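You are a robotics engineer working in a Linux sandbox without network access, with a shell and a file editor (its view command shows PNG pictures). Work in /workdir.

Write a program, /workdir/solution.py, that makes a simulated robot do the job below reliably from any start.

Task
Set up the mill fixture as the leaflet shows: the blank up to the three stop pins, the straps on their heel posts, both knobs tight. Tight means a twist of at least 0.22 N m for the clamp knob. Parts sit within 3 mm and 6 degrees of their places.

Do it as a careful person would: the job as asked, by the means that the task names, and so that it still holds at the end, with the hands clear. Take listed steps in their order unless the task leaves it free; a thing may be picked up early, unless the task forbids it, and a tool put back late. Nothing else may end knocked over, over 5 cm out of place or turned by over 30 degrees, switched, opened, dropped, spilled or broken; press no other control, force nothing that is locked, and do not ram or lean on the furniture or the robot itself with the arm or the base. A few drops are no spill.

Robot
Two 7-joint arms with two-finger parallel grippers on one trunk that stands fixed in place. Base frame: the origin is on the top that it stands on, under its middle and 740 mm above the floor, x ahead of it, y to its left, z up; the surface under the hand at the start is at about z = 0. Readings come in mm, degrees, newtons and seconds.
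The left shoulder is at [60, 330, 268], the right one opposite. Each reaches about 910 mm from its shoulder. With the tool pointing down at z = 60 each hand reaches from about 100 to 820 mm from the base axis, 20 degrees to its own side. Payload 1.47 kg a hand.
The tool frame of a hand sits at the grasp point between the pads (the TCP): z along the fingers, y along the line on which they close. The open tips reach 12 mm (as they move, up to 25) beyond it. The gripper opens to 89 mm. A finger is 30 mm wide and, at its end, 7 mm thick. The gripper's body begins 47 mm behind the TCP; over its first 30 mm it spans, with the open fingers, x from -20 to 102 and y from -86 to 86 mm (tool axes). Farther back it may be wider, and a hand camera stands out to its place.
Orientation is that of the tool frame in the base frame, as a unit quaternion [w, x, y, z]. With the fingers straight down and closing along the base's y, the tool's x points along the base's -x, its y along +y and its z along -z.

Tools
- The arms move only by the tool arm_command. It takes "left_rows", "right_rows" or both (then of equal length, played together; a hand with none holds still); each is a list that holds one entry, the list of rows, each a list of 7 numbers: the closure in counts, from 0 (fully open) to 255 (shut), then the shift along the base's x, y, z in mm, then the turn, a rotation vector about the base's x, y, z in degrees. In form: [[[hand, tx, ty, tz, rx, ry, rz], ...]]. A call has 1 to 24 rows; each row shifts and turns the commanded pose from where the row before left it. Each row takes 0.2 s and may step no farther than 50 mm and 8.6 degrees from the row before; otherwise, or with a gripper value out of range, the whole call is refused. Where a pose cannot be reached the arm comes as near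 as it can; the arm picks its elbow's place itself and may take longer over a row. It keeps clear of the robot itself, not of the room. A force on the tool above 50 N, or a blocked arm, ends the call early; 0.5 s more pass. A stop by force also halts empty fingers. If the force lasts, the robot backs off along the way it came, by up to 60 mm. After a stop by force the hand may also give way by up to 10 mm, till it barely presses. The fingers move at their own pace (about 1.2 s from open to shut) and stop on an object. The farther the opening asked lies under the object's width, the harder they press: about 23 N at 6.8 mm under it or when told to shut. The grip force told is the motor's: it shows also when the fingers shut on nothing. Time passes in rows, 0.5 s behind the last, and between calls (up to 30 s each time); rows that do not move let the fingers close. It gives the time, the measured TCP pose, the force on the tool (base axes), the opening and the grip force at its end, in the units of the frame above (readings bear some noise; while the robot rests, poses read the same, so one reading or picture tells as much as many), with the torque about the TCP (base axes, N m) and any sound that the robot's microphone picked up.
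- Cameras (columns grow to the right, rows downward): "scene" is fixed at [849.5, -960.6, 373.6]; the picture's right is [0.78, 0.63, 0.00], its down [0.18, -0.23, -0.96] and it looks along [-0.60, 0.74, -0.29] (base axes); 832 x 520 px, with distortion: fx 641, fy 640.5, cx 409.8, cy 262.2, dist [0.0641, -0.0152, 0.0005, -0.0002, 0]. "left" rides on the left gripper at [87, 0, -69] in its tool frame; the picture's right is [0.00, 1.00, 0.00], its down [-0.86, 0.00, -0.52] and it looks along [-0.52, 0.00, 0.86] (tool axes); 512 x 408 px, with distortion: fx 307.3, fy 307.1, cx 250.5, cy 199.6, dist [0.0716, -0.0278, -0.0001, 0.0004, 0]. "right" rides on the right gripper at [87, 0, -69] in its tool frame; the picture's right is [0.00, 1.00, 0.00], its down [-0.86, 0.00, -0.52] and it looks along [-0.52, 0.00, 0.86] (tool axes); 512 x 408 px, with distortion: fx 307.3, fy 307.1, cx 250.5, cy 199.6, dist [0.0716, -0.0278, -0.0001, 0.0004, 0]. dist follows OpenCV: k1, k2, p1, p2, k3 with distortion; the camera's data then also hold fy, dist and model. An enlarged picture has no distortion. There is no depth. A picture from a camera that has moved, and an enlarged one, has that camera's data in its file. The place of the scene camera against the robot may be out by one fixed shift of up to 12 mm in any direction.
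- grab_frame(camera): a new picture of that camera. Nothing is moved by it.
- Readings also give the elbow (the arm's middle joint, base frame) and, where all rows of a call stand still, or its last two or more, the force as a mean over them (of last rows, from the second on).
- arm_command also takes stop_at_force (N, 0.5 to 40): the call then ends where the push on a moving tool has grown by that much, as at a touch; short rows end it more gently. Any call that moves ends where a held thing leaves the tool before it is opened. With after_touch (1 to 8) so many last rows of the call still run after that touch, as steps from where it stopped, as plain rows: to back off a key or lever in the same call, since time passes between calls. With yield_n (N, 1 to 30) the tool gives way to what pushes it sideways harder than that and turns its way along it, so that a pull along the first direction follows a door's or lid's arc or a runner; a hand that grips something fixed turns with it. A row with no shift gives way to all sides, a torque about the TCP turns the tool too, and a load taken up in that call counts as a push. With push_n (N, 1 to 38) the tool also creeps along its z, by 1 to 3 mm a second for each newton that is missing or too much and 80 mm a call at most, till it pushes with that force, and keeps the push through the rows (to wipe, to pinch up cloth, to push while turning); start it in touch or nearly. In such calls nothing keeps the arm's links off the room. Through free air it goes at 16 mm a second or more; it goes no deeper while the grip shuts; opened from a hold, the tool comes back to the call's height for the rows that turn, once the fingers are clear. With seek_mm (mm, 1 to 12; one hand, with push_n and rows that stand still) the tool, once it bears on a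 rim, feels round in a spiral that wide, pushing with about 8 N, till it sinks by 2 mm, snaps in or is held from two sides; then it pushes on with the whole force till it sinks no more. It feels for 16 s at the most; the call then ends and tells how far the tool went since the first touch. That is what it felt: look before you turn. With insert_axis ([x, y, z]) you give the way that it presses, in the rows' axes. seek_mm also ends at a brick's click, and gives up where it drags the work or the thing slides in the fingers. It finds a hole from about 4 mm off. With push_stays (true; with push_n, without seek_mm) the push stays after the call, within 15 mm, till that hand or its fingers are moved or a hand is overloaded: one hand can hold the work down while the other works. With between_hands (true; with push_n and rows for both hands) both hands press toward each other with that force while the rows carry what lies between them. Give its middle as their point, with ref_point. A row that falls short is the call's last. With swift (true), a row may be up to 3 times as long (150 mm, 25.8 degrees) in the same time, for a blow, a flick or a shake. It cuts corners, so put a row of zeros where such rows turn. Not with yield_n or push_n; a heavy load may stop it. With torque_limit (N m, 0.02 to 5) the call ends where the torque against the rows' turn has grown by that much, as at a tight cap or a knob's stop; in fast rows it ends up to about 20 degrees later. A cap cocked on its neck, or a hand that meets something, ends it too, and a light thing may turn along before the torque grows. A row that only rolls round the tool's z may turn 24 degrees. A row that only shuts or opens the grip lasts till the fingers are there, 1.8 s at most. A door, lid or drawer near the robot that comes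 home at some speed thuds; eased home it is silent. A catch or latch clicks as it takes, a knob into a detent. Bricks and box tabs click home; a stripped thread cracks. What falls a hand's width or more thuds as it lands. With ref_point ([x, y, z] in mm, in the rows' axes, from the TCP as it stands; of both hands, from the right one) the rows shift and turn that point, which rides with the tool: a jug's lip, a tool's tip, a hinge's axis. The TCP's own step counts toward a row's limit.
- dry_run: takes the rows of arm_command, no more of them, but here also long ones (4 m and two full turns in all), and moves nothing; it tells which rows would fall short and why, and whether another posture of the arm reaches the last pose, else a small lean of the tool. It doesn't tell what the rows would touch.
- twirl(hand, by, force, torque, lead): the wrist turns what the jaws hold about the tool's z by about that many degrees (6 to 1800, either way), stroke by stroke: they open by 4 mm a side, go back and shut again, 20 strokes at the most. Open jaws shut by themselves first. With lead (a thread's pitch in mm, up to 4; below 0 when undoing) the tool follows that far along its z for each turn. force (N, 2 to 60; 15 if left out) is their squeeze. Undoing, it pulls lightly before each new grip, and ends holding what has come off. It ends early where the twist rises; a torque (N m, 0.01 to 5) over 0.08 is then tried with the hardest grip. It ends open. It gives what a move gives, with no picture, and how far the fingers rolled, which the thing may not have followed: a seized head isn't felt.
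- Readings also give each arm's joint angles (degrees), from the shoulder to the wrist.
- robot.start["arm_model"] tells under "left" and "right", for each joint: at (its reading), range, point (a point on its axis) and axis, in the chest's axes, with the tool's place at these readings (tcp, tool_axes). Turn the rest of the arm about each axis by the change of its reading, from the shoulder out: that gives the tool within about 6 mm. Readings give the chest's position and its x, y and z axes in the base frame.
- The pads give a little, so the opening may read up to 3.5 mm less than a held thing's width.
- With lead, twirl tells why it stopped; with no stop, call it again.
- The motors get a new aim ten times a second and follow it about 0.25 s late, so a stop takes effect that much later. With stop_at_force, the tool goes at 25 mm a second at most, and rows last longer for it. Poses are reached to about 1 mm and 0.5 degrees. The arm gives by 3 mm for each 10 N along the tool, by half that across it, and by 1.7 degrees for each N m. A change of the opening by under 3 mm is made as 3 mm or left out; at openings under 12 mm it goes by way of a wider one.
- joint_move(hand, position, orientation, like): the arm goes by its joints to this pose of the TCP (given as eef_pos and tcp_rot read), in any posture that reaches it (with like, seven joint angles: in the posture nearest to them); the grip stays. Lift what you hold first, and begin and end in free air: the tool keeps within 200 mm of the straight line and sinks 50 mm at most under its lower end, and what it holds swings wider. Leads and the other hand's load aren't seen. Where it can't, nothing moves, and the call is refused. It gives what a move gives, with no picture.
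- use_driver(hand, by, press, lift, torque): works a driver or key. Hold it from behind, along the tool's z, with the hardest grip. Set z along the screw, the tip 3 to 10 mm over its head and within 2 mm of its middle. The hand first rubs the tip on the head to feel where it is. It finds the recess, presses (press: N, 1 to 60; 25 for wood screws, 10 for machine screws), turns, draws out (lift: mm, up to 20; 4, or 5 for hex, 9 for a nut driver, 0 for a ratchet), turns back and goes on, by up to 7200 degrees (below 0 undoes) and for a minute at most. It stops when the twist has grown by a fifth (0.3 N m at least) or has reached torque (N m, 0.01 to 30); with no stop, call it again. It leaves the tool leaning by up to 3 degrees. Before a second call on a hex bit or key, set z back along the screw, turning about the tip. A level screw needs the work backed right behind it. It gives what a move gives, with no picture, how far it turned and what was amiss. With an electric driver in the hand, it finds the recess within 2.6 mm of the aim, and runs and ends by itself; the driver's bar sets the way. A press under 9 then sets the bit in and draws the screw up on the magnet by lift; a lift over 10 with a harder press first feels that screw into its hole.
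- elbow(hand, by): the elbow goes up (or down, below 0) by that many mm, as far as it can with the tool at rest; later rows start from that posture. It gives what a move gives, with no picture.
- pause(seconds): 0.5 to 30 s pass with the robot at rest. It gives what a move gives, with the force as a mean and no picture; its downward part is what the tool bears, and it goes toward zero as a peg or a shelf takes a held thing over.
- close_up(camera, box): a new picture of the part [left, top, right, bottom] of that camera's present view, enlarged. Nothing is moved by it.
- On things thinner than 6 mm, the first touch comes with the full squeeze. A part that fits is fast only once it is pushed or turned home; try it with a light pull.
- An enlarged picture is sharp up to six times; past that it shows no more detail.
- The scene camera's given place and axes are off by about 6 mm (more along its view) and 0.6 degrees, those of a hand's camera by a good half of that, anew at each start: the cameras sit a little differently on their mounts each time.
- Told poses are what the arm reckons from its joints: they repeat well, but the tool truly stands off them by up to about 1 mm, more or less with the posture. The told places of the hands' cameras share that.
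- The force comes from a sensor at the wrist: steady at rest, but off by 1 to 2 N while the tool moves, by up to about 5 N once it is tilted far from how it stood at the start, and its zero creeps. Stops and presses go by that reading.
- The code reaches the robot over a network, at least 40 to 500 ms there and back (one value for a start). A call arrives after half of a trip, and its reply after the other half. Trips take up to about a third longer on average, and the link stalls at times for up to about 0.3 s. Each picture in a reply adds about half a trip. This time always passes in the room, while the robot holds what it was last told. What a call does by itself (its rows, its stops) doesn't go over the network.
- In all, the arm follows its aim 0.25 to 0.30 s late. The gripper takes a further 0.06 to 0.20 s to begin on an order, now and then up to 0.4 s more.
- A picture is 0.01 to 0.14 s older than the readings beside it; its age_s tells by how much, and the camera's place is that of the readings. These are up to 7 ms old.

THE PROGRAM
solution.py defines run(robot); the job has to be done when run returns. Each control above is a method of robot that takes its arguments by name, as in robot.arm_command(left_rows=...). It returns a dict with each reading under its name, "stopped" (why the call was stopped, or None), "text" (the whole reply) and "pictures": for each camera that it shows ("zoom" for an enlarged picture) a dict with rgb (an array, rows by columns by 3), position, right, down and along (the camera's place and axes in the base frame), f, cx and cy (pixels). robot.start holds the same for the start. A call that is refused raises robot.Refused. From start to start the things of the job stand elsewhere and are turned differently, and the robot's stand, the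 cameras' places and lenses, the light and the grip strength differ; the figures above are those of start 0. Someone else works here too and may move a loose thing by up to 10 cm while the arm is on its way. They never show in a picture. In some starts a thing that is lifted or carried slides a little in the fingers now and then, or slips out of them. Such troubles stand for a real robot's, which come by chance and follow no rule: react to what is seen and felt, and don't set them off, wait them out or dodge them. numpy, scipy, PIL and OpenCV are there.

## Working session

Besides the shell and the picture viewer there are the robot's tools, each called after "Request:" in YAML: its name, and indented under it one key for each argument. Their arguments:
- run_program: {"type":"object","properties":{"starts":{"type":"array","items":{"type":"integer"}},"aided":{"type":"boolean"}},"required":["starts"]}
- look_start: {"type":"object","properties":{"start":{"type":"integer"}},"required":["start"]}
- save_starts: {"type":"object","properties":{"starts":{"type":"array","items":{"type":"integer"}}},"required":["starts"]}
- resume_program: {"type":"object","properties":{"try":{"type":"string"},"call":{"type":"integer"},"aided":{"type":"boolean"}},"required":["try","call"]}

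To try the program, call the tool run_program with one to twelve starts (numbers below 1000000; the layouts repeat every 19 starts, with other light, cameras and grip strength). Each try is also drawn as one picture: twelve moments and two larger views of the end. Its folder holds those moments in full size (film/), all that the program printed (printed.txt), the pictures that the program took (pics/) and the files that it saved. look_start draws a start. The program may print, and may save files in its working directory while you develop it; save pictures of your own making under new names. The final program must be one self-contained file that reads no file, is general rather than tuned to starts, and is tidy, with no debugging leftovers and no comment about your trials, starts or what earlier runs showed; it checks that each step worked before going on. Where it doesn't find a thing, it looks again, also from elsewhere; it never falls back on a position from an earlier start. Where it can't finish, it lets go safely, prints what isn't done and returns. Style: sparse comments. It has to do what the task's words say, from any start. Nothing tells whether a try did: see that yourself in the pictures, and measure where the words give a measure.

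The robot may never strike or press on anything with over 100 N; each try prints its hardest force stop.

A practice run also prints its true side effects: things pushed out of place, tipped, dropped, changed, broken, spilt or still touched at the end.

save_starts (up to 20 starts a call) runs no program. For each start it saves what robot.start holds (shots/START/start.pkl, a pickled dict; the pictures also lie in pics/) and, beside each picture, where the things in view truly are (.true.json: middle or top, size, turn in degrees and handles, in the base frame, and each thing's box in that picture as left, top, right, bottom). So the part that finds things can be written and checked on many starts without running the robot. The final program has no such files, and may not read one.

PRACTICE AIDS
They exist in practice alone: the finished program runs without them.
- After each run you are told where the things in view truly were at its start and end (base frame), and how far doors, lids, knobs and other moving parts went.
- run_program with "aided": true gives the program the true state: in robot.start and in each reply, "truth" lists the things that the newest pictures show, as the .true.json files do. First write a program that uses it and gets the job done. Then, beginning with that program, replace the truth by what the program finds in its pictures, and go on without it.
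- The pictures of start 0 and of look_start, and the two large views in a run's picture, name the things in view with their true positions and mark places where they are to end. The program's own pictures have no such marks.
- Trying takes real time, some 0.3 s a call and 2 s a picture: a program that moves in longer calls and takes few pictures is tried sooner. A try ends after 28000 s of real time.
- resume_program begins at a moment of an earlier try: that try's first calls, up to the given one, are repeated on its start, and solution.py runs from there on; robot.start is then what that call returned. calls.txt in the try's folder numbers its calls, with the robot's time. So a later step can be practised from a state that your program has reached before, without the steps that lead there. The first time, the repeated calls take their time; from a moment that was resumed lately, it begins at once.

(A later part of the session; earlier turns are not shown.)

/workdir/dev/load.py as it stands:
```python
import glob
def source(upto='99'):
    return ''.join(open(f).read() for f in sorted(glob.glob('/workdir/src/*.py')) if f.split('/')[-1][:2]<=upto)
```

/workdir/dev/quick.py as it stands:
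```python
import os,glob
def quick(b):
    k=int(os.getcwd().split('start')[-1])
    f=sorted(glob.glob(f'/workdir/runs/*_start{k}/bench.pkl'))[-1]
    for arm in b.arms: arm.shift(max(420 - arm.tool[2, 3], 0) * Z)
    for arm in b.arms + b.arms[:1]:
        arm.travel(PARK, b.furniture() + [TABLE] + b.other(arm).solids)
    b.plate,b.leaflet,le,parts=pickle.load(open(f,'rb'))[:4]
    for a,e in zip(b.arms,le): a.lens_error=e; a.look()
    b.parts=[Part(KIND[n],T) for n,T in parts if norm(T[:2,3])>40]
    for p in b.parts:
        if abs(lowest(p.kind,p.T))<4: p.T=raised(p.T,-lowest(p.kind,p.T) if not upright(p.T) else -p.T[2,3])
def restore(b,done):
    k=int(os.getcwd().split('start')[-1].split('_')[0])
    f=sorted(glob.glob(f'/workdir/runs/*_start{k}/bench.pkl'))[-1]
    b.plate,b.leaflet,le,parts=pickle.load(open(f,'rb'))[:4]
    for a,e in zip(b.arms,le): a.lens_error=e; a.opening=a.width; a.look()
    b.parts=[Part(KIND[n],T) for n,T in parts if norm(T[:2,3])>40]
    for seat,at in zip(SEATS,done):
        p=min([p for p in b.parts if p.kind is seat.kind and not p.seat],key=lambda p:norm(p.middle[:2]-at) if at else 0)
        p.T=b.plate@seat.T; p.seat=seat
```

```bash
cd /workdir; cat src/40_arm* src/50_bench*
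```

```text
# ---------------------------------------------------------------- moving and looking

CLUTTER = 80.0
HOVER = CLUTTER + 24
PARK = np.array([0.0, -50, 0, 132, 0, 98, 0])


class Arm:
    """One arm with its gripper and camera. Poses are those that its camera reckons with."""

    def __init__(self, robot, side):
        self.robot, self.side = robot, side
        self.chain = Chain(robot.start["arm_model"][side], np.array(robot.start["chest position"], float))
        self.lens_error = np.zeros(6)
        self.offset = np.zeros(3)
        self.wood = np.zeros(2)
        self.opening, self.way = OPEN, Z
        self.read(robot.start)
        self.aim = self.told

    def read(self, reply):
        self.reply = reply
        value = {key[len(self.side) + 1:]: v for key, v in reply.items() if key.startswith(self.side + "_")}
        self.told = pose(value["eef_pos"], Rotation.from_quat(np.roll(value["tcp_rot"], -1)).as_matrix())
        self.joints = np.array(value["joint angles"], float)
        self.width = value["gripper_width"]
        self.force = np.array(value.get("mean force", value["wrist_force"]), float)
        self.moment = np.array(value["moment"], float)

    @property
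    def tool(self):
        return pose(self.offset) @ self.told

    @property
    def solids(self):
        return self.chain.column + self.chain.solids(self.joints, self.width)

    def effort(self, q):
        return np.abs(q - self.joints) @ SWEEP

    def rest(self, seconds=0.5):
        self.read(self.robot.pause(seconds=seconds))

    def travel(self, goal, solids, load=(), tries=3):
        """Goes by the joints round the solids; tells whether it got there."""
        if np.abs(goal - self.joints).max() < 1:
            return True
        path = self.chain.route(self.joints, goal, np.vstack([hand_balls(self.width), *load]), solids)
        if path is None:
            return False
        self.way = Z
        steps = [q for start, end in zip([self.joints] + path, path)
                 for q in np.linspace(start, end, int(np.abs(end - start)[:6].max() // 50) + 2)[1:]]
        for q in steps[:-1]:
            if not self.swing(q):
                return False
            if np.abs(q - self.joints).max() > 20:
                return tries > 1 and self.travel(goal, solids, load, tries - 1)
        return self.swing(goal)

    def swing(self, q, splits=2):
        """One move by the joints; where that is refused, it goes by halves, and at last straight."""
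        T = self.chain.forward(q)[0][0]
        try:
            self.read(self.robot.joint_move(
                hand=self.side, position=T[:3, 3].tolist(), like=q.tolist(),
                orientation=np.roll(Rotation.from_matrix(T[:3, :3]).as_quat(), 1).tolist()))
        except self.robot.Refused:
            if splits:
                return self.swing((self.joints + q) / 2, splits - 1) and self.swing(q, splits - 1)
            return self.can_move(T) and self.move(T)
        self.aim = self.told if self.reply["stopped"] else T
        return not self.reply["stopped"]

    def rows(self, goal, step=40.0, still=0):
        shift = goal[:3, 3] - self.offset - self.aim[:3, 3]
        swing = rotvec(goal[:3, :3] @ self.aim[:3, :3].T)
        count = int(max(np.ceil(norm(shift) / step), np.ceil(norm(swing) / 8.4), 1))
        closure = float(np.clip((OPEN - self.opening) / 0.3495, 0, 255))
        return [[closure, *(shift / count).tolist(), *(swing / count).tolist()]] * count + [[closure] + [0.0] * 6] * still

    def can_move(self, goal):
        reply = self.robot.dry_run(**{self.side + "_rows": [self.rows(goal)[:24]]})
        return "fall short" not in reply["text"]

    def move(self, goal, step=40.0, still=0, **options):
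        """Goes straight to the goal; tells whether nothing stopped it."""
        rows = self.rows(goal, step, still)
        self.aim = pose(-self.offset) @ goal
        for k in range(0, len(rows), 24):
            self.read(self.robot.arm_command(**{self.side + "_rows": [rows[k:k + 24]]}, **options))
            if self.reply["stopped"] or "out of reach" in self.reply["text"]:
                self.aim = self.told
                return False
        return True

    def shift(self, vector, **options):
        return self.move(pose(self.offset + vector) @ self.aim, **options)

    def withdraw(self, load_bottom=HOVER):
        """Lifts the hand back the way it came down, clear of all that may lie on the bench."""
        bottom = min(hand_bottom(self.tool, self.width), load_bottom)
        if bottom < HOVER - 10:
            self.shift((HOVER - bottom) * self.way, step=20)

    def roll(self, degrees, centre, rise=0.0):
        """Turns the tool about the plumb line through a point, clockwise from above."""
        pieces = int(abs(degrees) // (168 if norm(centre[:2] - self.tool[:2, 3]) < 1 else 42)) + 1
        step = pose(centre + rise / pieces * Z) @ spin(Z, -degrees / pieces) @ pose(-centre)
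        return all(self.move(step @ pose(self.offset) @ self.aim) for _ in range(pieces))

    def twirl(self, degrees, lead, torque):
        """Tells whether the twist rose to that torque."""
        self.read(self.robot.twirl(hand=self.side, by=degrees, lead=lead, torque=torque))
        self.aim, self.opening = self.told, self.width
        return "rose to the torque" in (self.reply["stopped"] or "")

    def hone(self, goal):
        """Goes straight to the goal and takes out what the motors leave over."""
        if not self.move(goal, still=2):
            return False
        for _ in range(3):
            miss, swing = goal[:3, 3] - self.tool[:3, 3], goal[:3, :3] @ self.told[:3, :3].T
            if norm(miss) > 0.2 or norm(rotvec(swing)) > 0.3:
                self.move(pose(self.aim[:3, 3] + self.offset + miss, swing @ self.aim[:3, :3]), still=2)
        return norm(goal[:3, 3] - self.tool[:3, 3]) < 1.5

    def grip(self, opening):
        self.opening = float(np.clip(opening, 0, OPEN))
        self.shift(np.zeros(3))

    def look(self, points=None, box=(0, 0, 512, 408)):
        """An enlarged picture of the points, or of a box of the camera's view."""
        if points is not None:
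            local = apply(inverse(self.tool @ LENS @ twist(self.lens_error)), points)
            ray = local[:, :2] / np.maximum(local[:, 2:], 20)
            pixels = 307.2 * ray * (1 + 0.06 * np.minimum(norm(ray, keepdims=True), 1) ** 2) + (250.5, 199.6)
            half = np.array([256, 204]) * np.clip((np.ptp(pixels, axis=0) / (512, 408)).max(), 1 / 6, 1)
            middle = np.clip((pixels.min(0) + pixels.max(0)) / 2, half, (512, 408) - half)
            box = np.r_[middle - half, middle + half]
        reply = self.robot.close_up(camera=self.side, box=[int(round(edge)) for edge in box])
        view = View(reply["pictures"]["zoom"], self.lens_error, self.width)
        self.offset = view.tool[:3, 3] - self.told[:3, 3]
        return view


# ---------------------------------------------------------------- the bench

class Bench:
    """What is known of the bench, and the ways to learn more."""

    def __init__(self, robot):
        self.arms = [Arm(robot, side) for side in ("left", "right")]
        self.plate = self.leaflet = self.last_seen = None
        self.parts, self.unknown, self.tried = [], [], []

    def other(self, arm):
        return self.arms[arm is self.arms[0]]

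    def furniture(self):
        """What stands fast, and the bounds round the plate that the arms keep within."""
        if self.leaflet is None:
            return TRUNK + [block(250, 2000, -2000, 2000, 0, 290)]
        back = max(440, apply(inverse(self.plate) @ self.leaflet, 195 * Y)[1])
        bounds = [block(-2000, 2000, back, 2000, 0, 2000), block(-2000, 2000, back - 260, 2000, 715, 2000),
                  block(-2000, -1020, -2000, 2000, 0, 2000), block(1020, 2000, -2000, 2000, 0, 2000)]
        return (TRUNK + SHEET.at(self.leaflet @ LEAN) + [EASEL.at(self.leaflet)]
                + [solid.at(self.plate) for solid in bounds] + PLATE.at(self.plate))

    def things(self, but=None):
        return [solid for part in self.parts if part is not but for solid in part.solids]

    def fixed(self, arm):
        return self.furniture() + self.other(arm).chain.column

    def lookouts(self, arm, goals, across=85):
        """The goals that the arm takes its camera to with ease: their indices and its postures."""
        index, q = arm.chain.postures(np.asarray(goals))
        if not len(q):
            return index, q
        easy = arm.chain.crowding(q, hand_balls(OPEN), self.fixed(arm) + [TABLE]) < -8
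        easy &= (-120 < q[:, 0]) & (q[:, 0] < across) & (np.abs(q[:, 4]) < 80)
        return index[easy], q[easy]

    def clutter(self):
        return self.furniture() + [TABLE.at(pose(CLUTTER * Z))]

    def make_way(self, arm, stops):
        """Folds the arm away from the postures that the other one is to stop at, and from its way there."""
        other, balls = self.other(arm), hand_balls(OPEN)
        way = np.vstack([stops, *np.linspace([other.joints, *stops[:-1]], stops, 6)[1:-1]])

        def room(q):
            gaps = other.chain.gaps(way, balls, arm.chain.solids(q))[:, :-1].min(1)
            return 3 * min(gaps[0], 50) + 2 * min(gaps[:len(stops)].min(), 100) + min(gaps.min(), 100)

        now = room(arm.joints)
        if now < 450:
            parks = np.array([(swing, fold, 0, elbow, 0, 180 - fold - elbow, 0) for swing in range(-150, 61, 30)
                              for fold, elbow in ((-50, 132), (-30, 148), (15, 95))], float)
            parks = parks[arm.chain.crowding(parks, balls, self.clutter()[len(TRUNK):]) < 0]
            gains = np.array([room(q) - arm.effort(q) / 3 - now for q in parks])
            for k in np.argsort(-gains)[:6]:
                if gains[k] < 0 or arm.travel(parks[k], self.clutter() + other.solids):
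                    break

    def travel(self, arm, goal, load=(), later=()):
        """Takes the arm to a posture, over all that may lie on the bench and round the other arm."""
        other = self.other(arm)
        for each in self.arms:
            each.withdraw()
        width = arm.width
        self.make_way(other, [goal, *later])
        if arm.travel(goal, self.clutter() + other.solids, load):
            return True
        if abs(arm.width - width) > 4 or not arm.travel(PARK, self.clutter() + other.solids, load):
            return False
        self.make_way(other, [goal, *later])
        return arm.travel(goal, self.clutter() + other.solids, load)

    def approach(self, arm, stance, load=(), later=()):
        self.tried.append((arm, stance.tool))
        arrived = self.travel(arm, stance.posture, load, later)
        if arrived:
            arm.way = stance.way
        return arrived

    def watch(self, arm, posture):
        """Takes the camera to a lookout, with the fingers out of its way."""
        if arm.opening < 60:
            arm.withdraw()
            arm.grip(OPEN)
        arrived = self.travel(arm, posture)
        arm.rest()
        return arrived

    def circle(self, arm, point, count):
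        """Takes the camera to lookouts on several sides of a point, and yields at each."""
        tilts, yaws = lattice((0, 28), range(0, 360, 20)).T
        index, q = self.lookouts(arm, [pose(point - frame @ apply(LENS, 290 * Z), frame)
                                       for frame in map(tool_frame, yaws, tilts)])
        tilts, yaws = tilts[index], yaws[index]
        spread = 1e3 - np.array([arm.effort(goal) for goal in q]) - 5 * tilts
        while count and spread.max(initial=0) > 0:
            k = spread.argmax()
            spread = np.minimum(spread, np.hypot((yaws - yaws[k] + 180) % 360 - 180, 4 * (tilts - tilts[k])) - 25)
            if self.watch(arm, q[k]):
                count -= 1
                yield

    def get_bearings(self):
        for arm in self.arms:
            arm.shift(max(420 - arm.tool[2, 3], 0) * Z)
        for arm in self.arms + self.arms[:1]:
            arm.travel(PARK, self.furniture() + [TABLE] + self.other(arm).solids)
        views = []
        for x, y in ((290, 60), (290, -60), (340, 230), (340, -230), (440, 60), (150, 170), (150, -170)):
            arm = self.arms[y < 0]
            _, postures = self.lookouts(arm, [pose((x, y, 450), tool_frame(180, 31))])
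            if any(self.watch(arm, posture) for posture in postures):
                views.append(arm.look())
                self.plate = find_plate(views[-1]) if self.plate is None else self.plate
            for view in views[::-1] if self.plate is not None else ():
                self.leaflet = find_leaflet(view, self.plate)
                if self.leaflet is not None:
                    return
        raise Trouble("the fixture plate and its leaflet were not found")

    def calibrate(self, arm):
        """Finds how the camera sits on the hand, from pictures of the plate from several sides."""
        views = [arm.look(apply(self.plate, lattice((0, u), (-62, 62), [DECK])))
                 for _ in self.circle(arm, apply(self.plate, DECK * Z), 5) for u in (-122, 122)]

        def place(x, view):
            return view.T @ inverse(view.told @ twist(x[:6])) @ self.plate @ twist(x[6:])

        x, quality = align(views, PLATE, place, (4, 4, 4, 0.5, 0.5, 0.5, 5, 5, 0.1, 0, 0, 1), 6, self.things())
        if len(views) < 6 or quality < 0.6:
            raise Trouble(f"the {arm.side} camera could not be set by the plate")
        arm.lens_error, self.plate = x[:6], self.plate @ twist(x[6:])

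    def screens(self, view, point, radius, but=None):
        """The solids that may hide something near the point."""
        sight = np.linspace(point, view.eye, 25)
        return [solid for solid in self.things(but) + self.furniture() if solid.distance(sight).min() < radius + 10]

    def tops(self, kind):
        """What a part may lie on: the solid, and the places of the holes that it may stand in."""
        tops = [(PLATE.solids[0].at(self.plate), apply(self.plate, np.insert(PIN_HOLES + POST_HOLES, 2, DECK, 1)))]
        tops += [(part.solids[0], apply(part.T, np.insert(RACK_HOLES, 2, 22, 1)))
                 for part in self.parts if part.kind.shape is RACK]
        return [] if kind.shape is RACK else tops

    def credit(self, view, kind, T, quality, but=None):
        """A fit's quality, less where little of the part shows, and nil where no part can rest so."""
        shape, tops = kind.shape, self.tops(kind)
        middle, points = apply(T, shape.middle), apply(T, shape.points)
        under = max([holes[0, 2] for top, holes in tops if top.distance(middle * (1, 1, 0) + Z) < 0], default=0)
        sunk = kind.shank * any(norm(holes[:, :2] - middle[:2]).min() < 4 for _, holes in tops)
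        depth = under - points[:, 2].min()
        solids = self.things(but) + self.fixed(self.arms[0]) + self.arms[0].chain.column
        if min(abs(depth), abs(depth - sunk)) > 4 or nearest(solids, middle) < 1:
            return 0.0
        shown = len(shape.edges(T, view, 100, self.screens(view, middle, shape.radius, but))[0]) / 100
        return quality * min(1, shown * view.holds(view.project(points)).mean() / 0.7)

    def identify(self, view, kind, point, reach, but=None):
        """The pose of a part of that kind that the view shows within reach of the point, and how well it fits."""
        pixel, shape = view.project(point), kind.shape
        screens = self.screens(view, point, reach + shape.radius, but)
        levels = [(0.0, kind.rests)]
        for top, holes in self.tops(kind):
            level = holes[0, 2]
            if top.distance(view.ground(pixel, level + 10)[0] - 10 * Z) < reach:
                levels += [(level, kind.rests)] + [(level - kind.shank, kind.rests[:1])] * bool(kind.shank)
        poses = [pose((*view.ground(pixel, level + apply(rest, shape.middle)[2])[0, :2], level)) @ rest
                 for level, ways in levels for rest in ways]
        step = max(reach / 12, 1.0)
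        fits = [settle([view], shape, T, freedom(kind, T), 1.5 * step, screens)
                for score, T in match(view, shape, poses, disc(reach, step), 0.6 * step, screens)[:8] if score > 0.1]
        return max([(T, self.credit(view, kind, T, quality, but)) for T, quality in fits],
                   key=lambda fit: fit[1], default=(None, 0.0))

    def refit(self, view, part, reach=9):
        """Takes a part's pose from a close view; tells whether it still lies within reach of where it was."""
        kind, free = part.kind, freedom(part.kind, part.T)
        screens = self.screens(view, part.middle, reach + kind.shape.radius, part)
        poses = [pose(part.middle) @ spin(Z, yaw) @ pose(-part.middle) @ part.T for yaw in range(-2 * free[5], 2 * free[5] + 1, 2)]
        T, quality = locate(view, kind.shape, poses, disc(reach, 0.75), free, screens)
        log('   locate', quality)
        if quality > 0.45:
            part.T = T
        return quality > 0.45

    def refit_plate(self, arm, point, half):
        """Takes the plate's pose anew, where enough of it shows round the point or else farther out; gives the close view."""
        close = arm.look(around(point, half))
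        for wide in (False, True):
            T, quality = settle([arm.look() if wide else close], PLATE, self.plate, (2, 2, 0.7, 0, 0, 0.7), 3, self.things())
            log('   plate', wide, fmt(inverse(self.plate) @ T), quality)
            if quality > 0.5:
                for part in self.parts:
                    if part.seat:
                        part.T = T @ inverse(self.plate) @ part.T
                self.plate = T
                break
        return close

    def forget(self, part):
        self.parts.remove(part)
        self.last_seen = part.middle

    def missing(self, kind):
        return kind.count - sum(part.kind is kind for part in self.parts)

    def inspect(self, arm, kind, point, reach):
        """Looks closely at a place for a part of that kind, and notes it if it is there."""
        view = arm.look(around(point, kind.shape.radius + reach))
        T, quality = self.identify(view, kind, point, reach)
        if quality > 0.6 and coloured(view, kind, T, arm.wood):
            self.parts.append(Part(kind, T))

    def scan(self, arm, kinds, thorough):
        """Looks for the missing parts in all that the camera now sees; thoroughly, also on top of other things."""
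        view = arm.look()
        T, quality = settle([view], SHEET, self.leaflet @ LEAN, (4, 4, 0, 0, 0, 1), 6)
        if quality > 0.85 and view.holds(view.project(apply(self.leaflet, lattice((-210, 210), [0], [0])))).all():
            self.leaflet = T @ inverse(LEAN)
        masked = [solid for each in self.arms for solid in each.solids[:-3]] + self.furniture()[:-len(PLATE.solids)]
        for kind in filter(self.missing, kinds):
            alike = [solid for part in self.parts for solid in part.solids
                     if not thorough or likeness(np.array(part.kind.tint), kind.tint) > 0.5]
            colours, arm.wood = tints(view, masked + alike + PLATE.at(self.plate)[thorough:], PLATE.solids[0].at(self.plate))
            points = spots(view, kind, colours)
            for top, holes in self.tops(kind)[1:] if kind.shank else ():
                light = sample(view.rgb.max(2), view.project(holes))
                points[1:1] = list(holes[light > 1.5 * light.min()] + 5 * Z)
            points = [point for point in points if norm(point - view.eye) < 1.45 * view.eye[2]
                      and view.holds(view.project(point), 8) and nearest(alike, point) > 1]
            for point in points[:kind.count + 3 + 3 * thorough]:
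                if self.missing(kind) and nearest([s for p in self.parts if p.kind is kind for s in p.solids], point) > 1:
                    self.inspect(arm, kind, point, 8 + 0.6 * kind.shape.radius)

    def survey(self, kinds, cells, height, thorough):
        """Looks over the cells, from as many places as it takes to find the parts."""
        corners = cells[:, None] + np.array([(20, 20, 0), (-20, -20, 0), (20, -20, 30), (-20, 20, 30)])
        screens = self.furniture() + [solid for arm in self.arms for solid in arm.chain.column]
        eyes = np.unique((cells[:, :2] / 130).round(), axis=0) * 130
        frames = [tool_frame(yaw, 28) for yaw in range(0, 360, 90)]
        goals = np.array([pose(np.r_[eye, height] - frame @ LENS[:3, 3], frame) for eye in eyes for frame in frames])
        fingers = finger_solids(OPEN)
        lookouts = []
        for arm in self.arms:
            for k, q in zip(*self.lookouts(arm, goals, 60)):
                eye = apply(goals[k], LENS[:3, 3])
                local = apply(inverse(goals[k] @ LENS), corners)
                seen = (np.abs(local[..., :2]) < local[..., 2:] * (0.72, 0.57)).all((1, 2))
                seen &= norm(cells - eye) < 1.3 * height
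                seen[seen] = ~(hidden(screens, corners[seen], eye).any(1) | hidden(
                    fingers, apply(inverse(goals[k]), corners[seen]), LENS[:3, 3], 2).any(1))
                lookouts.append((arm, q, seen))
        worth = np.exp(-norm(cells - np.median(cells, 0)) / 300)
        while lookouts and any(self.missing(kind) for kind in kinds):
            gains = [worth[seen].sum() / (1 + arm.effort(q) / 400) for arm, q, seen in lookouts]
            arm, q, seen = lookouts.pop(np.argmax(gains))
            if max(gains) < 0.05:
                break
            if self.watch(arm, q):
                self.scan(arm, kinds, thorough)
                worth[seen] *= 0.002

    def search(self, kinds, near=None):
        """Finds the missing parts: first near a place, then all over the bench, at last from lower down."""
        cells = apply(self.plate, lattice(np.arange(-700, 701, 40), np.arange(-420, 301, 40), [0]))
        cells = cells[np.min([norm(cells - arm.chain.shoulder) for arm in self.arms], 0) < 900]
        rounds = [(cells, 430, False), (cells, 330, True)]
        if near is not None:
            rounds.insert(0, (cells[norm(cells[:, :2] - near[:2]) < 220], 330, True))
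        for where, height, thorough in rounds:
            if len(where) and any(self.missing(kind) for kind in kinds):
                self.survey(kinds, where, height, thorough)
```

```bash
cd /workdir; cat src/60_planning* src/70_handling*
```

```text
# ---------------------------------------------------------------- planning a transfer

GAP = 9.0

Grasp = namedtuple("Grasp", "cost hold width")
# way: the line that the hand comes down along, per mm of height; posture: the arm's at its upper end
Stance = namedtuple("Stance", "cost index tool way posture")
Plan = namedtuple("Plan", "cost arm part grasp pick place goals floor")


def lowest(kind, T):
    return apply(T, kind.shape.points)[:, 2].min()


def upright(T):
    return abs(T[2, 2]) > 0.9


def overturned(T):
    return T[2, 2] < -0.9


def alike(kind, T):
    """The poses in which a part stands just as at T."""
    return np.array([T @ spin(Z, yaw) for yaw in (kind.turns if upright(T) else [0])])


def grasps(kind, T, goal, floor):
    """Ways to take a part at T such that it can be set down as the goal stands, the fingertips above the floor."""
    shift = goal @ inverse(T)
    sinks = kind.shank and goal[2, 3] < floor - 5 and not upright(T)
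    aside, bite = lattice(np.arange(-13, 14), np.arange(0.5, 10.1, 0.5)).T
    sides = (0,) if upright(T) and upright(goal) and 180 in kind.turns else (0, 180)
    found = []
    for (axis, width, along, up), side, tilt, early in product(kind.pinches, sides, (0, 15, -15, 30, -30, 45, -45, 60),
                                                               (0, 7) if sinks else (0,)):
        across, waist = T[:3, :3] @ axis, apply(T, (along, 0, up))
        frame = tool_frame(np.degrees(np.arctan2(-across[0], across[1])) + side, tilt)
        lean = np.degrees(np.arccos(np.clip(-shift[2, :3] @ frame[:, 2], -1, 1)))
        if abs(across[2]) > 0.2 or abs(goal[2, :3] @ axis) > 0.1 or lean > 62:
            continue
        tips = waist + np.add.outer((-15, 15), aside)[..., None] * frame[:, 0] + bite[:, None] * frame[:, 2]
        fits = (tips[..., 2] > lowest(kind, T) + 1.5) & (apply(shift, tips)[..., 2] > floor + 2.4 - early)
        depth = fits.all(0) * (np.minimum(bite, 15 - np.abs(aside)) - 0.02 * np.abs(aside))
        k = depth.argmax()
        if depth[k] > 2:
            tool = pose(waist + frame @ (aside[k], 0, bite[k] - fingertip(width)), frame)
            cost = 0.4 * abs(tilt) + 0.5 * lean + 8 * max(7 - depth[k], 0) + early + 40 * (width > 60) + abs(along)
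            found.append(Grasp(cost, inverse(tool) @ T, width))
    return sorted(found, key=lambda grasp: grasp.cost)


def releases(goals, grasp, floor):
    """The tool poses that set a part down at the goals, a little short where the fingertips need it."""
    tools = goals @ inverse(grasp.hold)
    tips = apply(tools[0], lattice((-15, 15), [0], [fingertip(grasp.width)]))
    return raised(tools, max(floor + 2 - tips[:, 2].min(), 0))


def stances(bench, arm, tools, width, part, T, slants=(0,)):
    """The ways to bring the hand down to one of the tool poses, at the part's pose T; the best first."""
    fixed = bench.fixed(arm) + [TABLE]
    solids = [solid for solid in fixed + bench.things(part) if solid.distance(tools[0, :3, 3]) < 300]
    balls = np.vstack([hand_balls(width), hand_balls(min(width + GAP, OPEN))])
    hands = np.einsum("nij,kj->nki", tools[:, :3, :3], balls[:, :3]) + tools[:, None, :3, 3]
    index = np.flatnonzero((nearest(solids, hands) - balls[:, 3]).min(1) > 0.6)
    index, slant = np.repeat(index, len(slants)), np.tile(slants, len(index))
    ways = Z + np.tan(np.radians(slant))[:, None] * np.cross(tools[index, :3, 1], Z)
    outline = apply(T, part.kind.shape.points[::11])
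    hurdles = [solid for solid in solids if solid is not TABLE]
    play, gap = min(nearest(hurdles, outline).min() - 0.5, 2), np.full(len(index), 1e3)
    for rise in (6, 14, 24, 36, 50, 65, 85):
        gap = np.minimum(gap, (nearest(solids, hands[index] + rise * ways[:, None]) - balls[:, 3]).min(1))
        free = (gap > 1.5) & ((slant == 0) | (nearest(hurdles, outline + rise * ways[:, None]).min(1) > play))
        index, slant, ways, gap = index[free], slant[free], ways[free], gap[free]
    overs = tools[index]
    overs[:, :3, 3] += max(HOVER - min(lowest(part.kind, T), hand_bottom(tools[0], width)), 50) * ways
    k, high = arm.chain.postures(overs)
    if not len(k):
        return []
    index, slant, ways, gap = index[k], slant[k], ways[k], gap[k]
    low, reached = arm.chain.solve(tools[index], high)
    balls = hand_balls(width + GAP)
    room = np.minimum(arm.chain.gaps(high, balls, fixed), arm.chain.gaps(low, balls[balls[:, 3] > 20], fixed))
    eyes = tools[index] @ LENS[:, 3]
    unseen = np.array([hidden(solids, outline + 4 * Z, eye[:3] + 12 * way).mean() for eye, way in zip(eyes, ways)])
    again = sum(15 + 45 * np.exp(-(norm(rotvec(tools[index, :3, :3] @ tool[:3, :3].T)) / 40) ** 2)
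                for used, tool in bench.tried if used is arm and apart(tool, tools[0]) < 40)
    cost = (4 * np.maximum(7 - gap, 0) + 0.8 * np.maximum(berths(fixed) + 12 - room, 0).max(1) + 0.5 * np.abs(slant)
            + 40 * unseen + again + 0.4 * np.maximum(62 - high[:, 3], 0)
            + 0.15 * np.maximum(np.abs(high[:, 4]) - 50, 0) + 0.02 * np.abs(high[:, 6]))
    return [Stance(cost[k], index[k], tools[index[k]], ways[k], high[k])
            for k in np.argsort(cost) if reached[k] and room[k].min() > 2]


def reaches(arm, T):
    return norm(T[:2, 3] - arm.chain.shoulder[:2]) < 920


def picks(bench, arm, part, T, grasp):
    slants = (0, 30, -30, 55, -55) if lowest(part.kind, T) < 3 else (0,)
    return stances(bench, arm, alike(part.kind, T) @ inverse(grasp.hold), grasp.width, part, T, slants)


def within_reach(bench, part):
    return any(picks(bench, arm, part, part.T, grasp) for grasp in grasps(part.kind, part.T, part.T, 0)
               for arm in bench.arms if reaches(arm, part.T))


def plan_transfer(bench, part, T, goals, floor, limit=np.inf):
    """The best way for one arm to take the part from T to one of the goals, at less than that cost; or None."""
    best = None
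    for grasp, arm in product(grasps(part.kind, T, goals[0], floor), bench.arms):
        if grasp.cost >= limit or not (reaches(arm, T) and reaches(arm, goals[0])):
            continue
        tools = releases(goals, grasp, floor)
        if part.kind.shape is KNOB and floor and tools[0, 2, 2] > -0.999:
            continue
        for pick in picks(bench, arm, part, T, grasp)[:1]:
            if grasp.cost + pick.cost < limit:
                for place in stances(bench, arm, tools, grasp.width, part, goals[0])[:1]:
                    if grasp.cost + pick.cost + place.cost < limit:
                        limit = grasp.cost + pick.cost + place.cost
                        best = Plan(limit, arm, part, grasp, pick, place, goals, floor)
    return best


def free_spots(bench, part):
    """Places on the bench with room for a part and the fingers, those handy for both arms first."""
    spots = apply(bench.plate, lattice(np.arange(-350, 351, 25), np.arange(-200, 151, 25), [10]))
    room = nearest(bench.fixed(bench.arms[0]) + bench.arms[0].chain.column + bench.things(part) + bench.unknown, spots)
    stretch = np.max([np.abs(norm(spots - arm.chain.shoulder * (1, 1, 0)) - 420) for arm in bench.arms], 0)
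    worth = np.where(room > part.kind.shape.radius + 25, np.minimum(room, 110) * 3 - stretch, -np.inf)
    while worth.max() > -np.inf:
        spot = spots[worth.argmax()]
        worth[norm(spots - spot) < 80] = -np.inf
        yield spot[:2]


def plan_detour(bench, part, goals=None):
    """A transfer to a free spot, in a pose from which the part can go on to the goals; or None."""
    kind = part.kind
    if not within_reach(bench, part):
        return None
    now = pose(frame=part.T[:3, :3])
    ways = [pose(frame=LYING)] if overturned(now) else [now] if upright(now) else [pose(), now]
    for spot, way in product(list(free_spots(bench, part))[:8], ways):
        way = pose(-apply(way, kind.shape.middle) * (1, 1, 0) - lowest(kind, way) * Z) @ way
        for yaw in [0] if upright(way) and len(kind.turns) > 4 else range(0, 360, 45):
            stage = flat(*spot, yaw) @ way
            if apart(stage, part.T) > 20 or norm(rotvec(stage[:3, :3] @ now[:3, :3].T)) > 20:
                if goals is None or plan_transfer(bench, part, stage, goals, DECK, 120):
                    plan = plan_transfer(bench, part, part.T, alike(kind, stage), 0)
                    if plan:
                        return plan
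    return None


def plan_clearing(bench, part):
    """A transfer that takes away a loose neighbour which keeps the fingers from the part; or None."""
    near = sorted((other for other in bench.parts if other.kind.pinches and not other.seat
                   and 0 < norm(other.middle - part.middle) < 130), key=lambda other: norm(other.middle - part.middle))
    emptier = copy(bench)
    for count in range(1, len(near) + 1):
        emptier.parts = [other for other in bench.parts if other not in near[:count]]
        if within_reach(emptier, part):
            return next(filter(None, (plan_detour(bench, other) for other in near[:count][::-1])), None)
    return None


# ---------------------------------------------------------------- handling one part

class Transfer:
    """A part on its way in one hand; hold is its pose in the tool's frame."""

    def __init__(self, bench, plan):
        self.bench, self.arm, self.part, self.kind = bench, plan.arm, plan.part, plan.part.kind
        self.hold, self.width = plan.grasp.hold, plan.grasp.width
        self.held = False

    @property
    def T(self):
        return self.arm.tool @ self.hold

    @property
    def grasp(self):
        return Grasp(0, self.hold, self.width)

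    def lose(self, why):
        self.held = False
        self.bench.forget(self.part)
        raise Trouble(why)

    def check_grip(self):
        self.part.T = self.T
        if not -5 < self.arm.width - self.width < 3:
            self.lose(f"the {self.kind.name} is not in the fingers")

    def sight(self, tool):
        """Looks at the part anew; gives the tool's pose for taking it."""
        bench, part, before = self.bench, self.part, self.part.T
        if not bench.refit(self.arm.look(around(part.middle, self.kind.shape.radius + 10)), part):
            self.lose(f"the {self.kind.name} is no longer there")
        return part.T @ inverse(before) @ tool

    def take(self, stance, later):
        bench, arm, part = self.bench, self.arm, self.part
        arm.grip(self.width + GAP)
        if not bench.approach(arm, stance, later=[later.posture]):
            raise Trouble(f"the arm found no way to the {self.kind.name}")
        arm.rest()
        tool = self.sight(stance.tool)
        rise = apply(part.T, self.kind.shape.points)[:, 2].max() + 6 - hand_bottom(tool, self.width + GAP)
        if not arm.move(pose(rise * arm.way) @ tool, still=2, stop_at_force=10):
            raise Trouble(f"something is in the way to the {self.kind.name}")
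        tool = self.sight(tool)
        arm.hone(pose(rise * arm.way) @ tool)
        if not arm.shift(-rise * arm.way, step=3, stop_at_force=7):
            if arm.tool[2, 3] > tool[2, 3] + 2:
                self.lose(f"the fingers met something beside the {self.kind.name}")
            arm.shift(0.8 * arm.way)
        arm.grip(0)
        arm.rest()
        self.hold, self.held = inverse(arm.tool) @ part.T, True
        self.check_grip()
        self.regard(resting=True)
        arm.shift(16 * arm.way, step=4)
        self.withdraw()
        self.check_grip()

    def regard(self, resting=False):
        """Sees how the part sits in the fingers; tells how far it has slid."""
        shape, before = self.kind.shape, self.T
        view = self.arm.look(apply(before, 1.5 * (shape.points - shape.middle) + shape.middle))
        screens = self.bench.screens(view, self.part.middle, shape.radius, self.part)
        axes, roll = view.tool[:3, :3], 0 if len(self.kind.turns) > 12 else 1
        T, quality = settle([view], shape, before, (2 if resting else 0.1, 1 if resting else 0.1, 0.2, 1, 1 + 3 * resting, roll),
                            2 if resting else 0.5, screens, axes)
        if not resting:
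            pivot = pose(apply(before, shape.middle), axes)
            poses = [pivot @ spin(Y, angle) @ inverse(pivot) @ before for angle in range(-30, 31, 5)]
            shifts = np.outer(np.arange(-14, 4, 0.4), Z)
            slid, better = locate(view, shape, poses, shifts, (1, 0.3, 4, 0.5, 4, roll), screens, axes)
            log('   regard',fmt(inverse(view.tool)@T),quality,fmt(inverse(view.tool)@slid),better)
            T = slid if better > quality + 0.12 else before
        self.hold = inverse(view.tool) @ T
        self.check_grip()
        return norm(apply(T, shape.points) - apply(before, shape.points)).max()

    def withdraw(self):
        self.arm.withdraw(lowest(self.kind, self.T) if self.held else HOVER)

    def carry(self, goals, floor):
        """Takes the part to above one of the goals; gives that one's index."""
        bench, arm = self.bench, self.arm
        for _ in range(3):
            tools = releases(goals, self.grasp, floor)
            load = np.insert(apply(self.hold, self.kind.shape.points[::9]), 3, 0, 1)
            for stance in stances(bench, arm, tools, self.width, self.part, goals[0])[:4]:
                arrived = bench.approach(arm, stance, [load])
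                self.check_grip()
                if arrived:
                    break
            else:
                break
            arm.rest()
            if self.regard() < 3:
                return stance.index
        raise Trouble(f"the {self.kind.name} cannot be brought to its place")

    def lower(self, goal):
        clear = self.arm.move(goal @ inverse(self.hold), still=2, stop_at_force=8)
        self.check_grip()
        if not clear:
            raise Trouble(f"the {self.kind.name} met something on its way down")

    def aim(self, place, entry):
        """Holds the part just above that pose on the plate; gives the pose on the bench."""
        bench, arm = self.bench, self.arm
        self.lower(raised(bench.plate @ place, entry + 10))
        self.regard()
        bench.refit_plate(arm, apply(bench.plate, place[:3, 3]), 55)
        arm.hone(raised(bench.plate @ place, entry + 3) @ inverse(self.hold))
        return bench.plate @ place

    def press(self, goal, floor, force=6):
        """Lowers the part till it bears or the fingers near the floor; gives how far it is left short of that."""
        tool = releases(goal[None], self.grasp, floor)[0]
        depth = min(self.T[2, 3] - goal[2, 3] + 3, hand_bottom(self.arm.tool, self.width) - floor - 1)
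        self.arm.shift(-depth * Z, step=1.2, stop_at_force=force)
        self.check_grip()
        return self.arm.tool[2, 3] - tool[2, 3]

    def feel(self):
        """Feels round for the hole with the part's end."""
        self.arm.shift(np.zeros(3), still=3, push_n=10, seek_mm=4, insert_axis=[0, 0, -1])
        self.arm.aim = self.arm.told
        self.check_grip()

    def insert(self, place, entry):
        for _ in range(3):
            goal = self.aim(place, entry)
            short = self.press(goal, DECK)
            if short > 1.2:
                self.feel()
                short = self.press(goal, DECK, 12)
            if short < 2:
                return
        raise Trouble(f"the {self.kind.name} does not go home")

    def set_down(self, goals):
        goal = goals[self.carry(goals, 0)]
        try:
            self.lower(raised(goal, 6))
        except Trouble:
            self.bench.unknown.append(pillar(50, 0, 40, *goal[:2, 3]))
            raise
        self.press(goal, 0)
        self.let_go()
        self.part.T = raised(self.T, goal[2, 3] - self.T[2, 3])

    def put_aside(self):
        """Sets the part down on a free spot, in the way of resting that is nearest to how it hangs."""
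        rest = max(self.kind.rests, key=lambda rest: rest[2, :3] @ self.T[2, :3])
        for spot in free_spots(self.bench, self.part):
            goals = np.array([flat(*spot, yaw) @ rest for yaw in ANY])
            if stances(self.bench, self.arm, releases(goals, self.grasp, 0), self.width, self.part, goals[0]):
                return self.set_down(goals)
        raise Trouble(f"there is no room to set the {self.kind.name} down")

    def abandon(self):
        """Lowers the part on to whatever is under it, and leaves it there."""
        self.arm.shift(-lowest(self.kind, self.T) * Z, step=4, stop_at_force=5)
        self.let_go()
        self.bench.forget(self.part)

    def let_go(self):
        self.part.T, self.held = self.T, False
        self.arm.grip(self.width + GAP)
```

```bash
cd /workdir; cat src/80_job*; cat dev/main.py dev/hooks.py dev/lg.sh dev/build.py
```

```text
# ---------------------------------------------------------------- the job

PITCH = 1.25
TWIST = 0.32


class Job:
    def __init__(self, robot):
        self.bench = Bench(robot)
        self.transfer = None
        self.done = set()

    def choose(self, kind, places):
        """The best transfer of a loose part to one of the places, or else a step towards it."""
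        bench = self.bench
        if bench.missing(kind):
            bench.search([kind], bench.last_seen)
        loose = [part for part in bench.parts if part.kind is kind and not part.seat]
        if not loose:
            raise Stuck(f"no {kind.name} was found")
        goals = bench.plate @ places
        plans = list(filter(None, (plan_transfer(bench, part, part.T, goals, DECK) for part in loose)))
        if plans:
            return min(plans, key=lambda plan: plan.cost)
        for plan in chain((plan_detour(bench, part, goals) for part in loose),
                          (plan_detour(bench, part) for part in loose if overturned(part.T)),
                          (plan_clearing(bench, part) for part in loose)):
            if plan:
                return plan
        raise Stuck(f"the {kind.name} cannot be taken where it lies")

    def bring(self, seat):
        """Brings a part to the seat and gives it, or None if it has only come a step nearer."""
        places = alike(seat.kind, seat.start @ seat.T)
        plan = self.choose(seat.kind, places)
        transfer = self.transfer = Transfer(self.bench, plan)
        transfer.take(plan.pick, plan.place)
        if not plan.floor:
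            return transfer.set_down(plan.goals)
        transfer.insert(places[transfer.carry(plan.goals, DECK)], seat.entry)
        if seat.kind.shape is KNOB:
            transfer.arm.roll(min(160 - transfer.arm.joints[6], 80), transfer.T[:3, 3], -1.2)
        transfer.let_go()
        transfer.part.seat = seat
        return transfer.part

    def offset(self, arm, part):
        """How a part stands against its seat, along the plate's axes; it is forgotten if it is not seen there."""
        bench, kind, shape = self.bench, part.kind, part.kind.shape
        middle = apply(bench.plate @ part.seat.T, shape.middle)
        yaws = range(0, 72, 4) if shape is KNOB else range(-8, 9, 2) if shape is BLANK else [0]
        shifts = disc(16, 0.8) if shape is BLANK else np.outer(np.arange(-2, 14, 0.5), Z)
        free = (2, 2, 0, 0, 0, 2) if shape is BLANK else (0.4, 0.4, 2, 1, 1, 2 * (len(kind.turns) < 12))
        for _ in chain([None], bench.circle(arm, middle, 3)):
            view = bench.refit_plate(arm, middle, max(shape.radius + 12, 40))
            home = bench.plate @ part.seat.T
            screens = bench.screens(view, middle, shape.radius + 10, part)
            T, quality = locate(view, shape, [home @ spin(Z, yaw) for yaw in yaws], shifts, free, screens)
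            log('offset', part.seat.name, fmt(inverse(home) @ T), quality)
            if quality > 0.45:
                part.T = T
                return apply(inverse(bench.plate), T[:3, 3]) - part.seat.T[:3, 3]
        bench.forget(part)
        raise Trouble(f"the {kind.name} is not seen in its place")

    def station(self, tools, width, part):
        """Brings an open hand down to one of the tool poses on the plate; gives its arm and that pose."""
        bench = self.bench
        options = [(arm, stance) for arm in bench.arms
                   for stance in stances(bench, arm, bench.plate @ tools, width, part, part.T)]
        for arm, stance in sorted(options, key=lambda option: option[1].cost + option[0].effort(option[1].posture) / 8)[:4]:
            arm.withdraw()
            arm.grip(width)
            if bench.approach(arm, stance) and arm.move(raised(stance.tool, 25), still=2, stop_at_force=7):
                bench.refit_plate(arm, part.middle, 60)
                if arm.move(bench.plate @ tools[stance.index], still=2, stop_at_force=7):
                    return arm, bench.plate @ tools[stance.index]
        raise Trouble(f"the hand found no way to the {part.kind.name}")

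    def push_home(self, blank):
        """Pushes the blank with one pad up to the side pins, and draws it along them to the end pin."""
        span = 76
        at = (5, span / 2 - 38, DECK + 8 + fingertip(span))
        arm, _ = self.station(np.array([pose(at, tool_frame(yaw)) for yaw in (0, 180)]), span, blank)
        along, across = self.bench.plate[:3, :2].T
        arm.shift(24 * across, step=1.5, stop_at_force=5)
        arm.shift(3 * across)
        log('pushed', fmt(inverse(self.bench.plate) @ arm.tool), arm.force @ self.bench.plate[:3, :3])
        arm.shift(-13 * along, step=1)
        log('drawn', fmt(inverse(self.bench.plate) @ arm.tool), arm.force @ self.bench.plate[:3, :3])
        arm.shift(1.5 * along - 8 * across, step=3, still=2)
        if norm(self.offset(arm, blank)) > 1.5:
            raise Trouble("the blank is not up to the pins")

    def tighten(self, knob):
        """Runs the knob down, in strokes that the wrist has room for, till it takes the twist."""
        bench, span = self.bench, 50
        tools = np.array([pose(knob.seat.T[:3, 3] + 36 * Z, tool_frame(yaw)) for yaw in ANY])
        arm, tool = self.station(tools, span, knob)
        rolls = np.arange(-160, 161, 10)
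        balls = hand_balls(span + 8)
        room = arm.chain.clearance(arm.joints + np.outer(rolls - arm.joints[6], np.eye(7)[6]), balls[balls[:, 3] > 15],
                                   bench.fixed(arm) + bench.other(arm).solids)
        first = max(rolls[(room < 8) & (rolls < arm.joints[6])], default=-160) + 10
        stroke = float(min(rolls[(room < 8) & (rolls > arm.joints[6])], default=160) - 10 - first)
        log('stroke', first, stroke)
        for _ in range(int(3600 / max(stroke, 60))):
            arm.move(pose(tool[:3, 3], tool_frame(heading(arm.tool) + 180)))
            arm.roll(first - arm.joints[6], tool[:3, 3])
            arm.hone(pose(tool[:3, 3], tool_frame(heading(arm.tool) + 180)))
            tight = arm.twirl(stroke, PITCH, TWIST)
            log(fmt(inverse(bench.plate) @ arm.tool), arm.joints)
            if tight:
                break
        if self.offset(arm, knob)[2] > 1.5 or not tight:
            raise Trouble("the knob is not down tight")

    def finish(self, part):
        arm = self.transfer.arm
        if part.kind.shape is KNOB:
            self.tighten(part)
        elif part.kind.shape is BLANK:
            if part.seat.name not in self.done or norm(self.offset(arm, part)) > 1.5:
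                self.done.discard(part.seat.name)
                self.push_home(part)
        elif norm(self.offset(arm, part)) > 2.5:
            part.seat = None
            raise Trouble(f"the {part.kind.name} is not home")
        part.T = self.bench.plate @ part.seat.T

    def clear(self):
        """Leaves both hands empty and raised."""
        transfer = self.transfer
        for way_out in [Transfer.put_aside] * 4 + [Transfer.abandon]:
            if transfer and transfer.held:
                try:
                    transfer.withdraw()
                    way_out(transfer)
                except Trouble as trouble:
                    print(trouble)
        for arm in self.bench.arms:
            arm.withdraw()

    def fill(self, seat):
        self.bench.tried.clear()
        for _ in range(10):
            try:
                part = next((part for part in self.bench.parts if part.seat is seat), None) or self.bring(seat)
                if part:
                    self.finish(part)
                    self.done.add(seat.name)
                    return
            except Trouble as trouble:
                print(f"{seat.name}: {trouble}")
            finally:
                self.clear()
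        raise Stuck(f"gave up on the {seat.name}")

    def work(self):
        bench = self.bench
        bench.get_bearings()
        for arm in bench.arms[::-1]:
            bench.calibrate(arm)
        bench.search(KINDS)
        self.assemble()

    def assemble(self):
        blank = next(seat for seat in SEATS if seat.kind.shape is BLANK)
        for seat in SEATS:
            if seat.name == "knob 1":
                self.fill(blank)
            self.fill(seat)
        for arm in self.bench.arms:
            arm.shift(max(200 - arm.tool[2, 3], 0) * Z)


def run(robot):
    job = Job(robot)
    try:
        job.work()
    except (Trouble, Stuck, robot.Refused) as trouble:
        print(trouble)
    left = [seat.name for seat in SEATS if seat.name not in job.done]
    print("Not done: " + ", ".join(left) if left else "The fixture is set up.")
import sys,pickle; sys.path.insert(0,'/workdir/dev')
import load; exec(load.source('80')); exec(open('/workdir/dev/hooks.py').read()); exec(open('/workdir/dev/quick.py').read())
trace(Transfer,'take','press','feel','set_down','put_aside'); trace(Job,'fill'); trace(Bench,'search','identify')
_settle=settle
def _refit(f):
    def g(self,view,part,*a):
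        b=part.T; r=f(self,view,part,*a); log('refit',fmt(part),'moved %.1f'%norm(b[:3,3]-part.T[:3,3]),r); return r
    return g
Bench.refit=_refit(Bench.refit)
_print=print
def print(*a): log('PRINT',*a); _print(*a)
_run=run
QUICK=globals().get('QUICK',False)
def _work(self):
    b=self.bench; k=int(os.getcwd().split('start')[-1])
    if QUICK and glob.glob(f'/workdir/runs/*_start{k}/bench.pkl'): quick(b)
    else:
        b.get_bearings()
        for arm in b.arms[::-1]: b.calibrate(arm)
        b.search(KINDS)
        pickle.dump((b.plate,b.leaflet,[a.lens_error for a in b.arms],[(p.kind.name,p.T) for p in b.parts]),open('bench.pkl','wb'))
    for p in b.parts: log(fmt(p))
    self.assemble()
Job.work=_work
DROPS=globals().get('DROPS',{})
_carry=Transfer.carry; _dropped=[]
def carry(self,goals,floor):
    k=int(os.getcwd().split('start')[-1].split('_')[0]); todo=DROPS.get(k,[]); rng=np.random.default_rng(k+len(_dropped))
    if floor and todo.count(self.kind.name)>_dropped.count(self.kind.name):
        _dropped.append(self.kind.name); arm=self.arm
        st=stances(self.bench,arm,releases(goals,self.grasp,floor),self.width,self.part,goals[0])[0]
        q=arm.joints+rng.uniform(.1,.7)*(st.posture-arm.joints)+np.array([0,-3,0,0,0,rng.uniform(-5,25),0])
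        self.bench.travel(arm,q); log('DROP',fmt(self.T)); arm.grip(self.width+10); arm.grip(0); arm.rest(1.5)
    return _carry(self,goals,floor)
Transfer.carry=carry
def run(robot): _run(Spy(robot))
import time as _t, pickle as _p, functools as _f, builtins as _b
np.set_printoptions(precision=1,suppress=True,linewidth=170)
_log=open('log.txt','w'); _t0=_t.time(); _c0=_t.process_time(); _state={'n':0,'z':0,'t':0}
def log(*a): _b.print('[%d z%d t%.0f r%.0f]'%(_state['n'],_state['z'],_state['t'],_t.time()-_t0),*a,file=_log,flush=True)
class Spy:
    def __init__(s,r): s._r=r; s.start=r.start; s.Refused=r.Refused
    def __getattr__(s,k):
        f=getattr(s._r,k)
        def g(**kw):
            q0=_state.get('q',[0,0])[kw.get('hand')=='right']
            try: r=f(**kw)
            except s._r.Refused as e:
                _state['n']+=1; log('REFUSED',k,str(e)[:300],np.round(kw.get('position',0)),np.round(kw.get('like',0)),'from',_state.get('q')); raise
            _state['n']+=1; _state['t']=r.get('time',_state['t'])
            if 'left_joint angles' in r: _state['q']=[np.round(r[a+'_joint angles']).astype(int).tolist() for a in ('left','right')]
            if k=='joint_move':
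                q=np.array(r[kw['hand']+'_joint angles'])
                if r.get('stopped') or np.abs(q-kw['like']).max()>12: log('  posture',kw['hand'],q.round(),'like',np.round(kw['like']),'from',q0,'other',_state['q'][kw['hand']=='left'])
            if k=='close_up': _state['z']+=1
            if r.get('stopped'): log('  stopped',k,str(r['stopped']).split('; the commanded')[0].replace('the force on the tool changed by as much as was asked','touch')[:200])
            if k=='twirl' or 'seek_mm' in kw or 'sound' in r['text'] or 'out of reach' in r['text'] or 'fall short' in r['text']:
                log('  text',k,' | '.join(l for l in r['text'].split('\n') if not any(w in l for w in ('eef_pos','tcp_rot','joint angles','elbow:','chest','joints allow','moment:','wrist_force','time:','grasp_force')))[:600])
            return r
        return g
def fmt(v):
    if isinstance(v,np.ndarray) and v.shape==(4,4):
        return '<%.1f %.1f %.1f y%.1f z(%.2f %.2f %.2f)>'%(*v[:3,3],heading(v),*v[:3,2])
    if isinstance(v,np.ndarray): return np.array2string(v,precision=1) if v.size<13 else 'arr%s'%(v.shape,)
    if isinstance(v,Kind): return v.name
    if isinstance(v,Part): return v.kind.name+fmt(v.T)
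    if isinstance(v,Arm): return v.side
    if isinstance(v,Seat): return v.name
    if isinstance(v,Stance): return 'st%.0f'%v.cost+fmt(v.tool)
    if isinstance(v,(float,np.floating)): return '%.2f'%v
    if isinstance(v,(tuple,list)): return '('+', '.join(fmt(x) for x in v)+')' if len(v)<8 else 'list%d'%len(v)
    if isinstance(v,(str,int,bool,np.bool_)) or v is None: return str(v)
    return type(v).__name__
def trace(owner,*names):
    for name in names:
        def wrap(f,name=name):
            @_f.wraps(f)
            def g(*a,**k):
                try: r=f(*a,**k)
                except Trouble as e: log(name,*[fmt(x) for x in a[owner is not None:]],'TROUBLE',e); raise
                log(name,*[fmt(x) for x in a[owner is not None:]],'->',fmt(r)); return r
            return g
        if owner is None: globals()[name]=wrap(globals()[name])
        else: setattr(owner,name,wrap(getattr(owner,name)))
#!/bin/bash
cat /workdir/runs/$1*/log.txt | sed -E 's/z\(([^)]*)\)/(\1)/g; s/-?0\.00\b/0/g; s/(\.[0-9]{2})[0-9]{4,}/\1/g; s/ z[0-9]+ t[0-9]+ r[0-9]+\]/&/' 
import glob,re
s=''.join(open(f).read() for f in sorted(glob.glob('/workdir/src/*.py')))
s=''.join(l for l in s.splitlines(True) if not l.strip().startswith('log('))
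open('/workdir/solution.py','w').write(s.rstrip()+'\n')
compile(s,'solution','exec'); print(len(s.splitlines()),'lines; longest',max(map(len,s.splitlines())))
```

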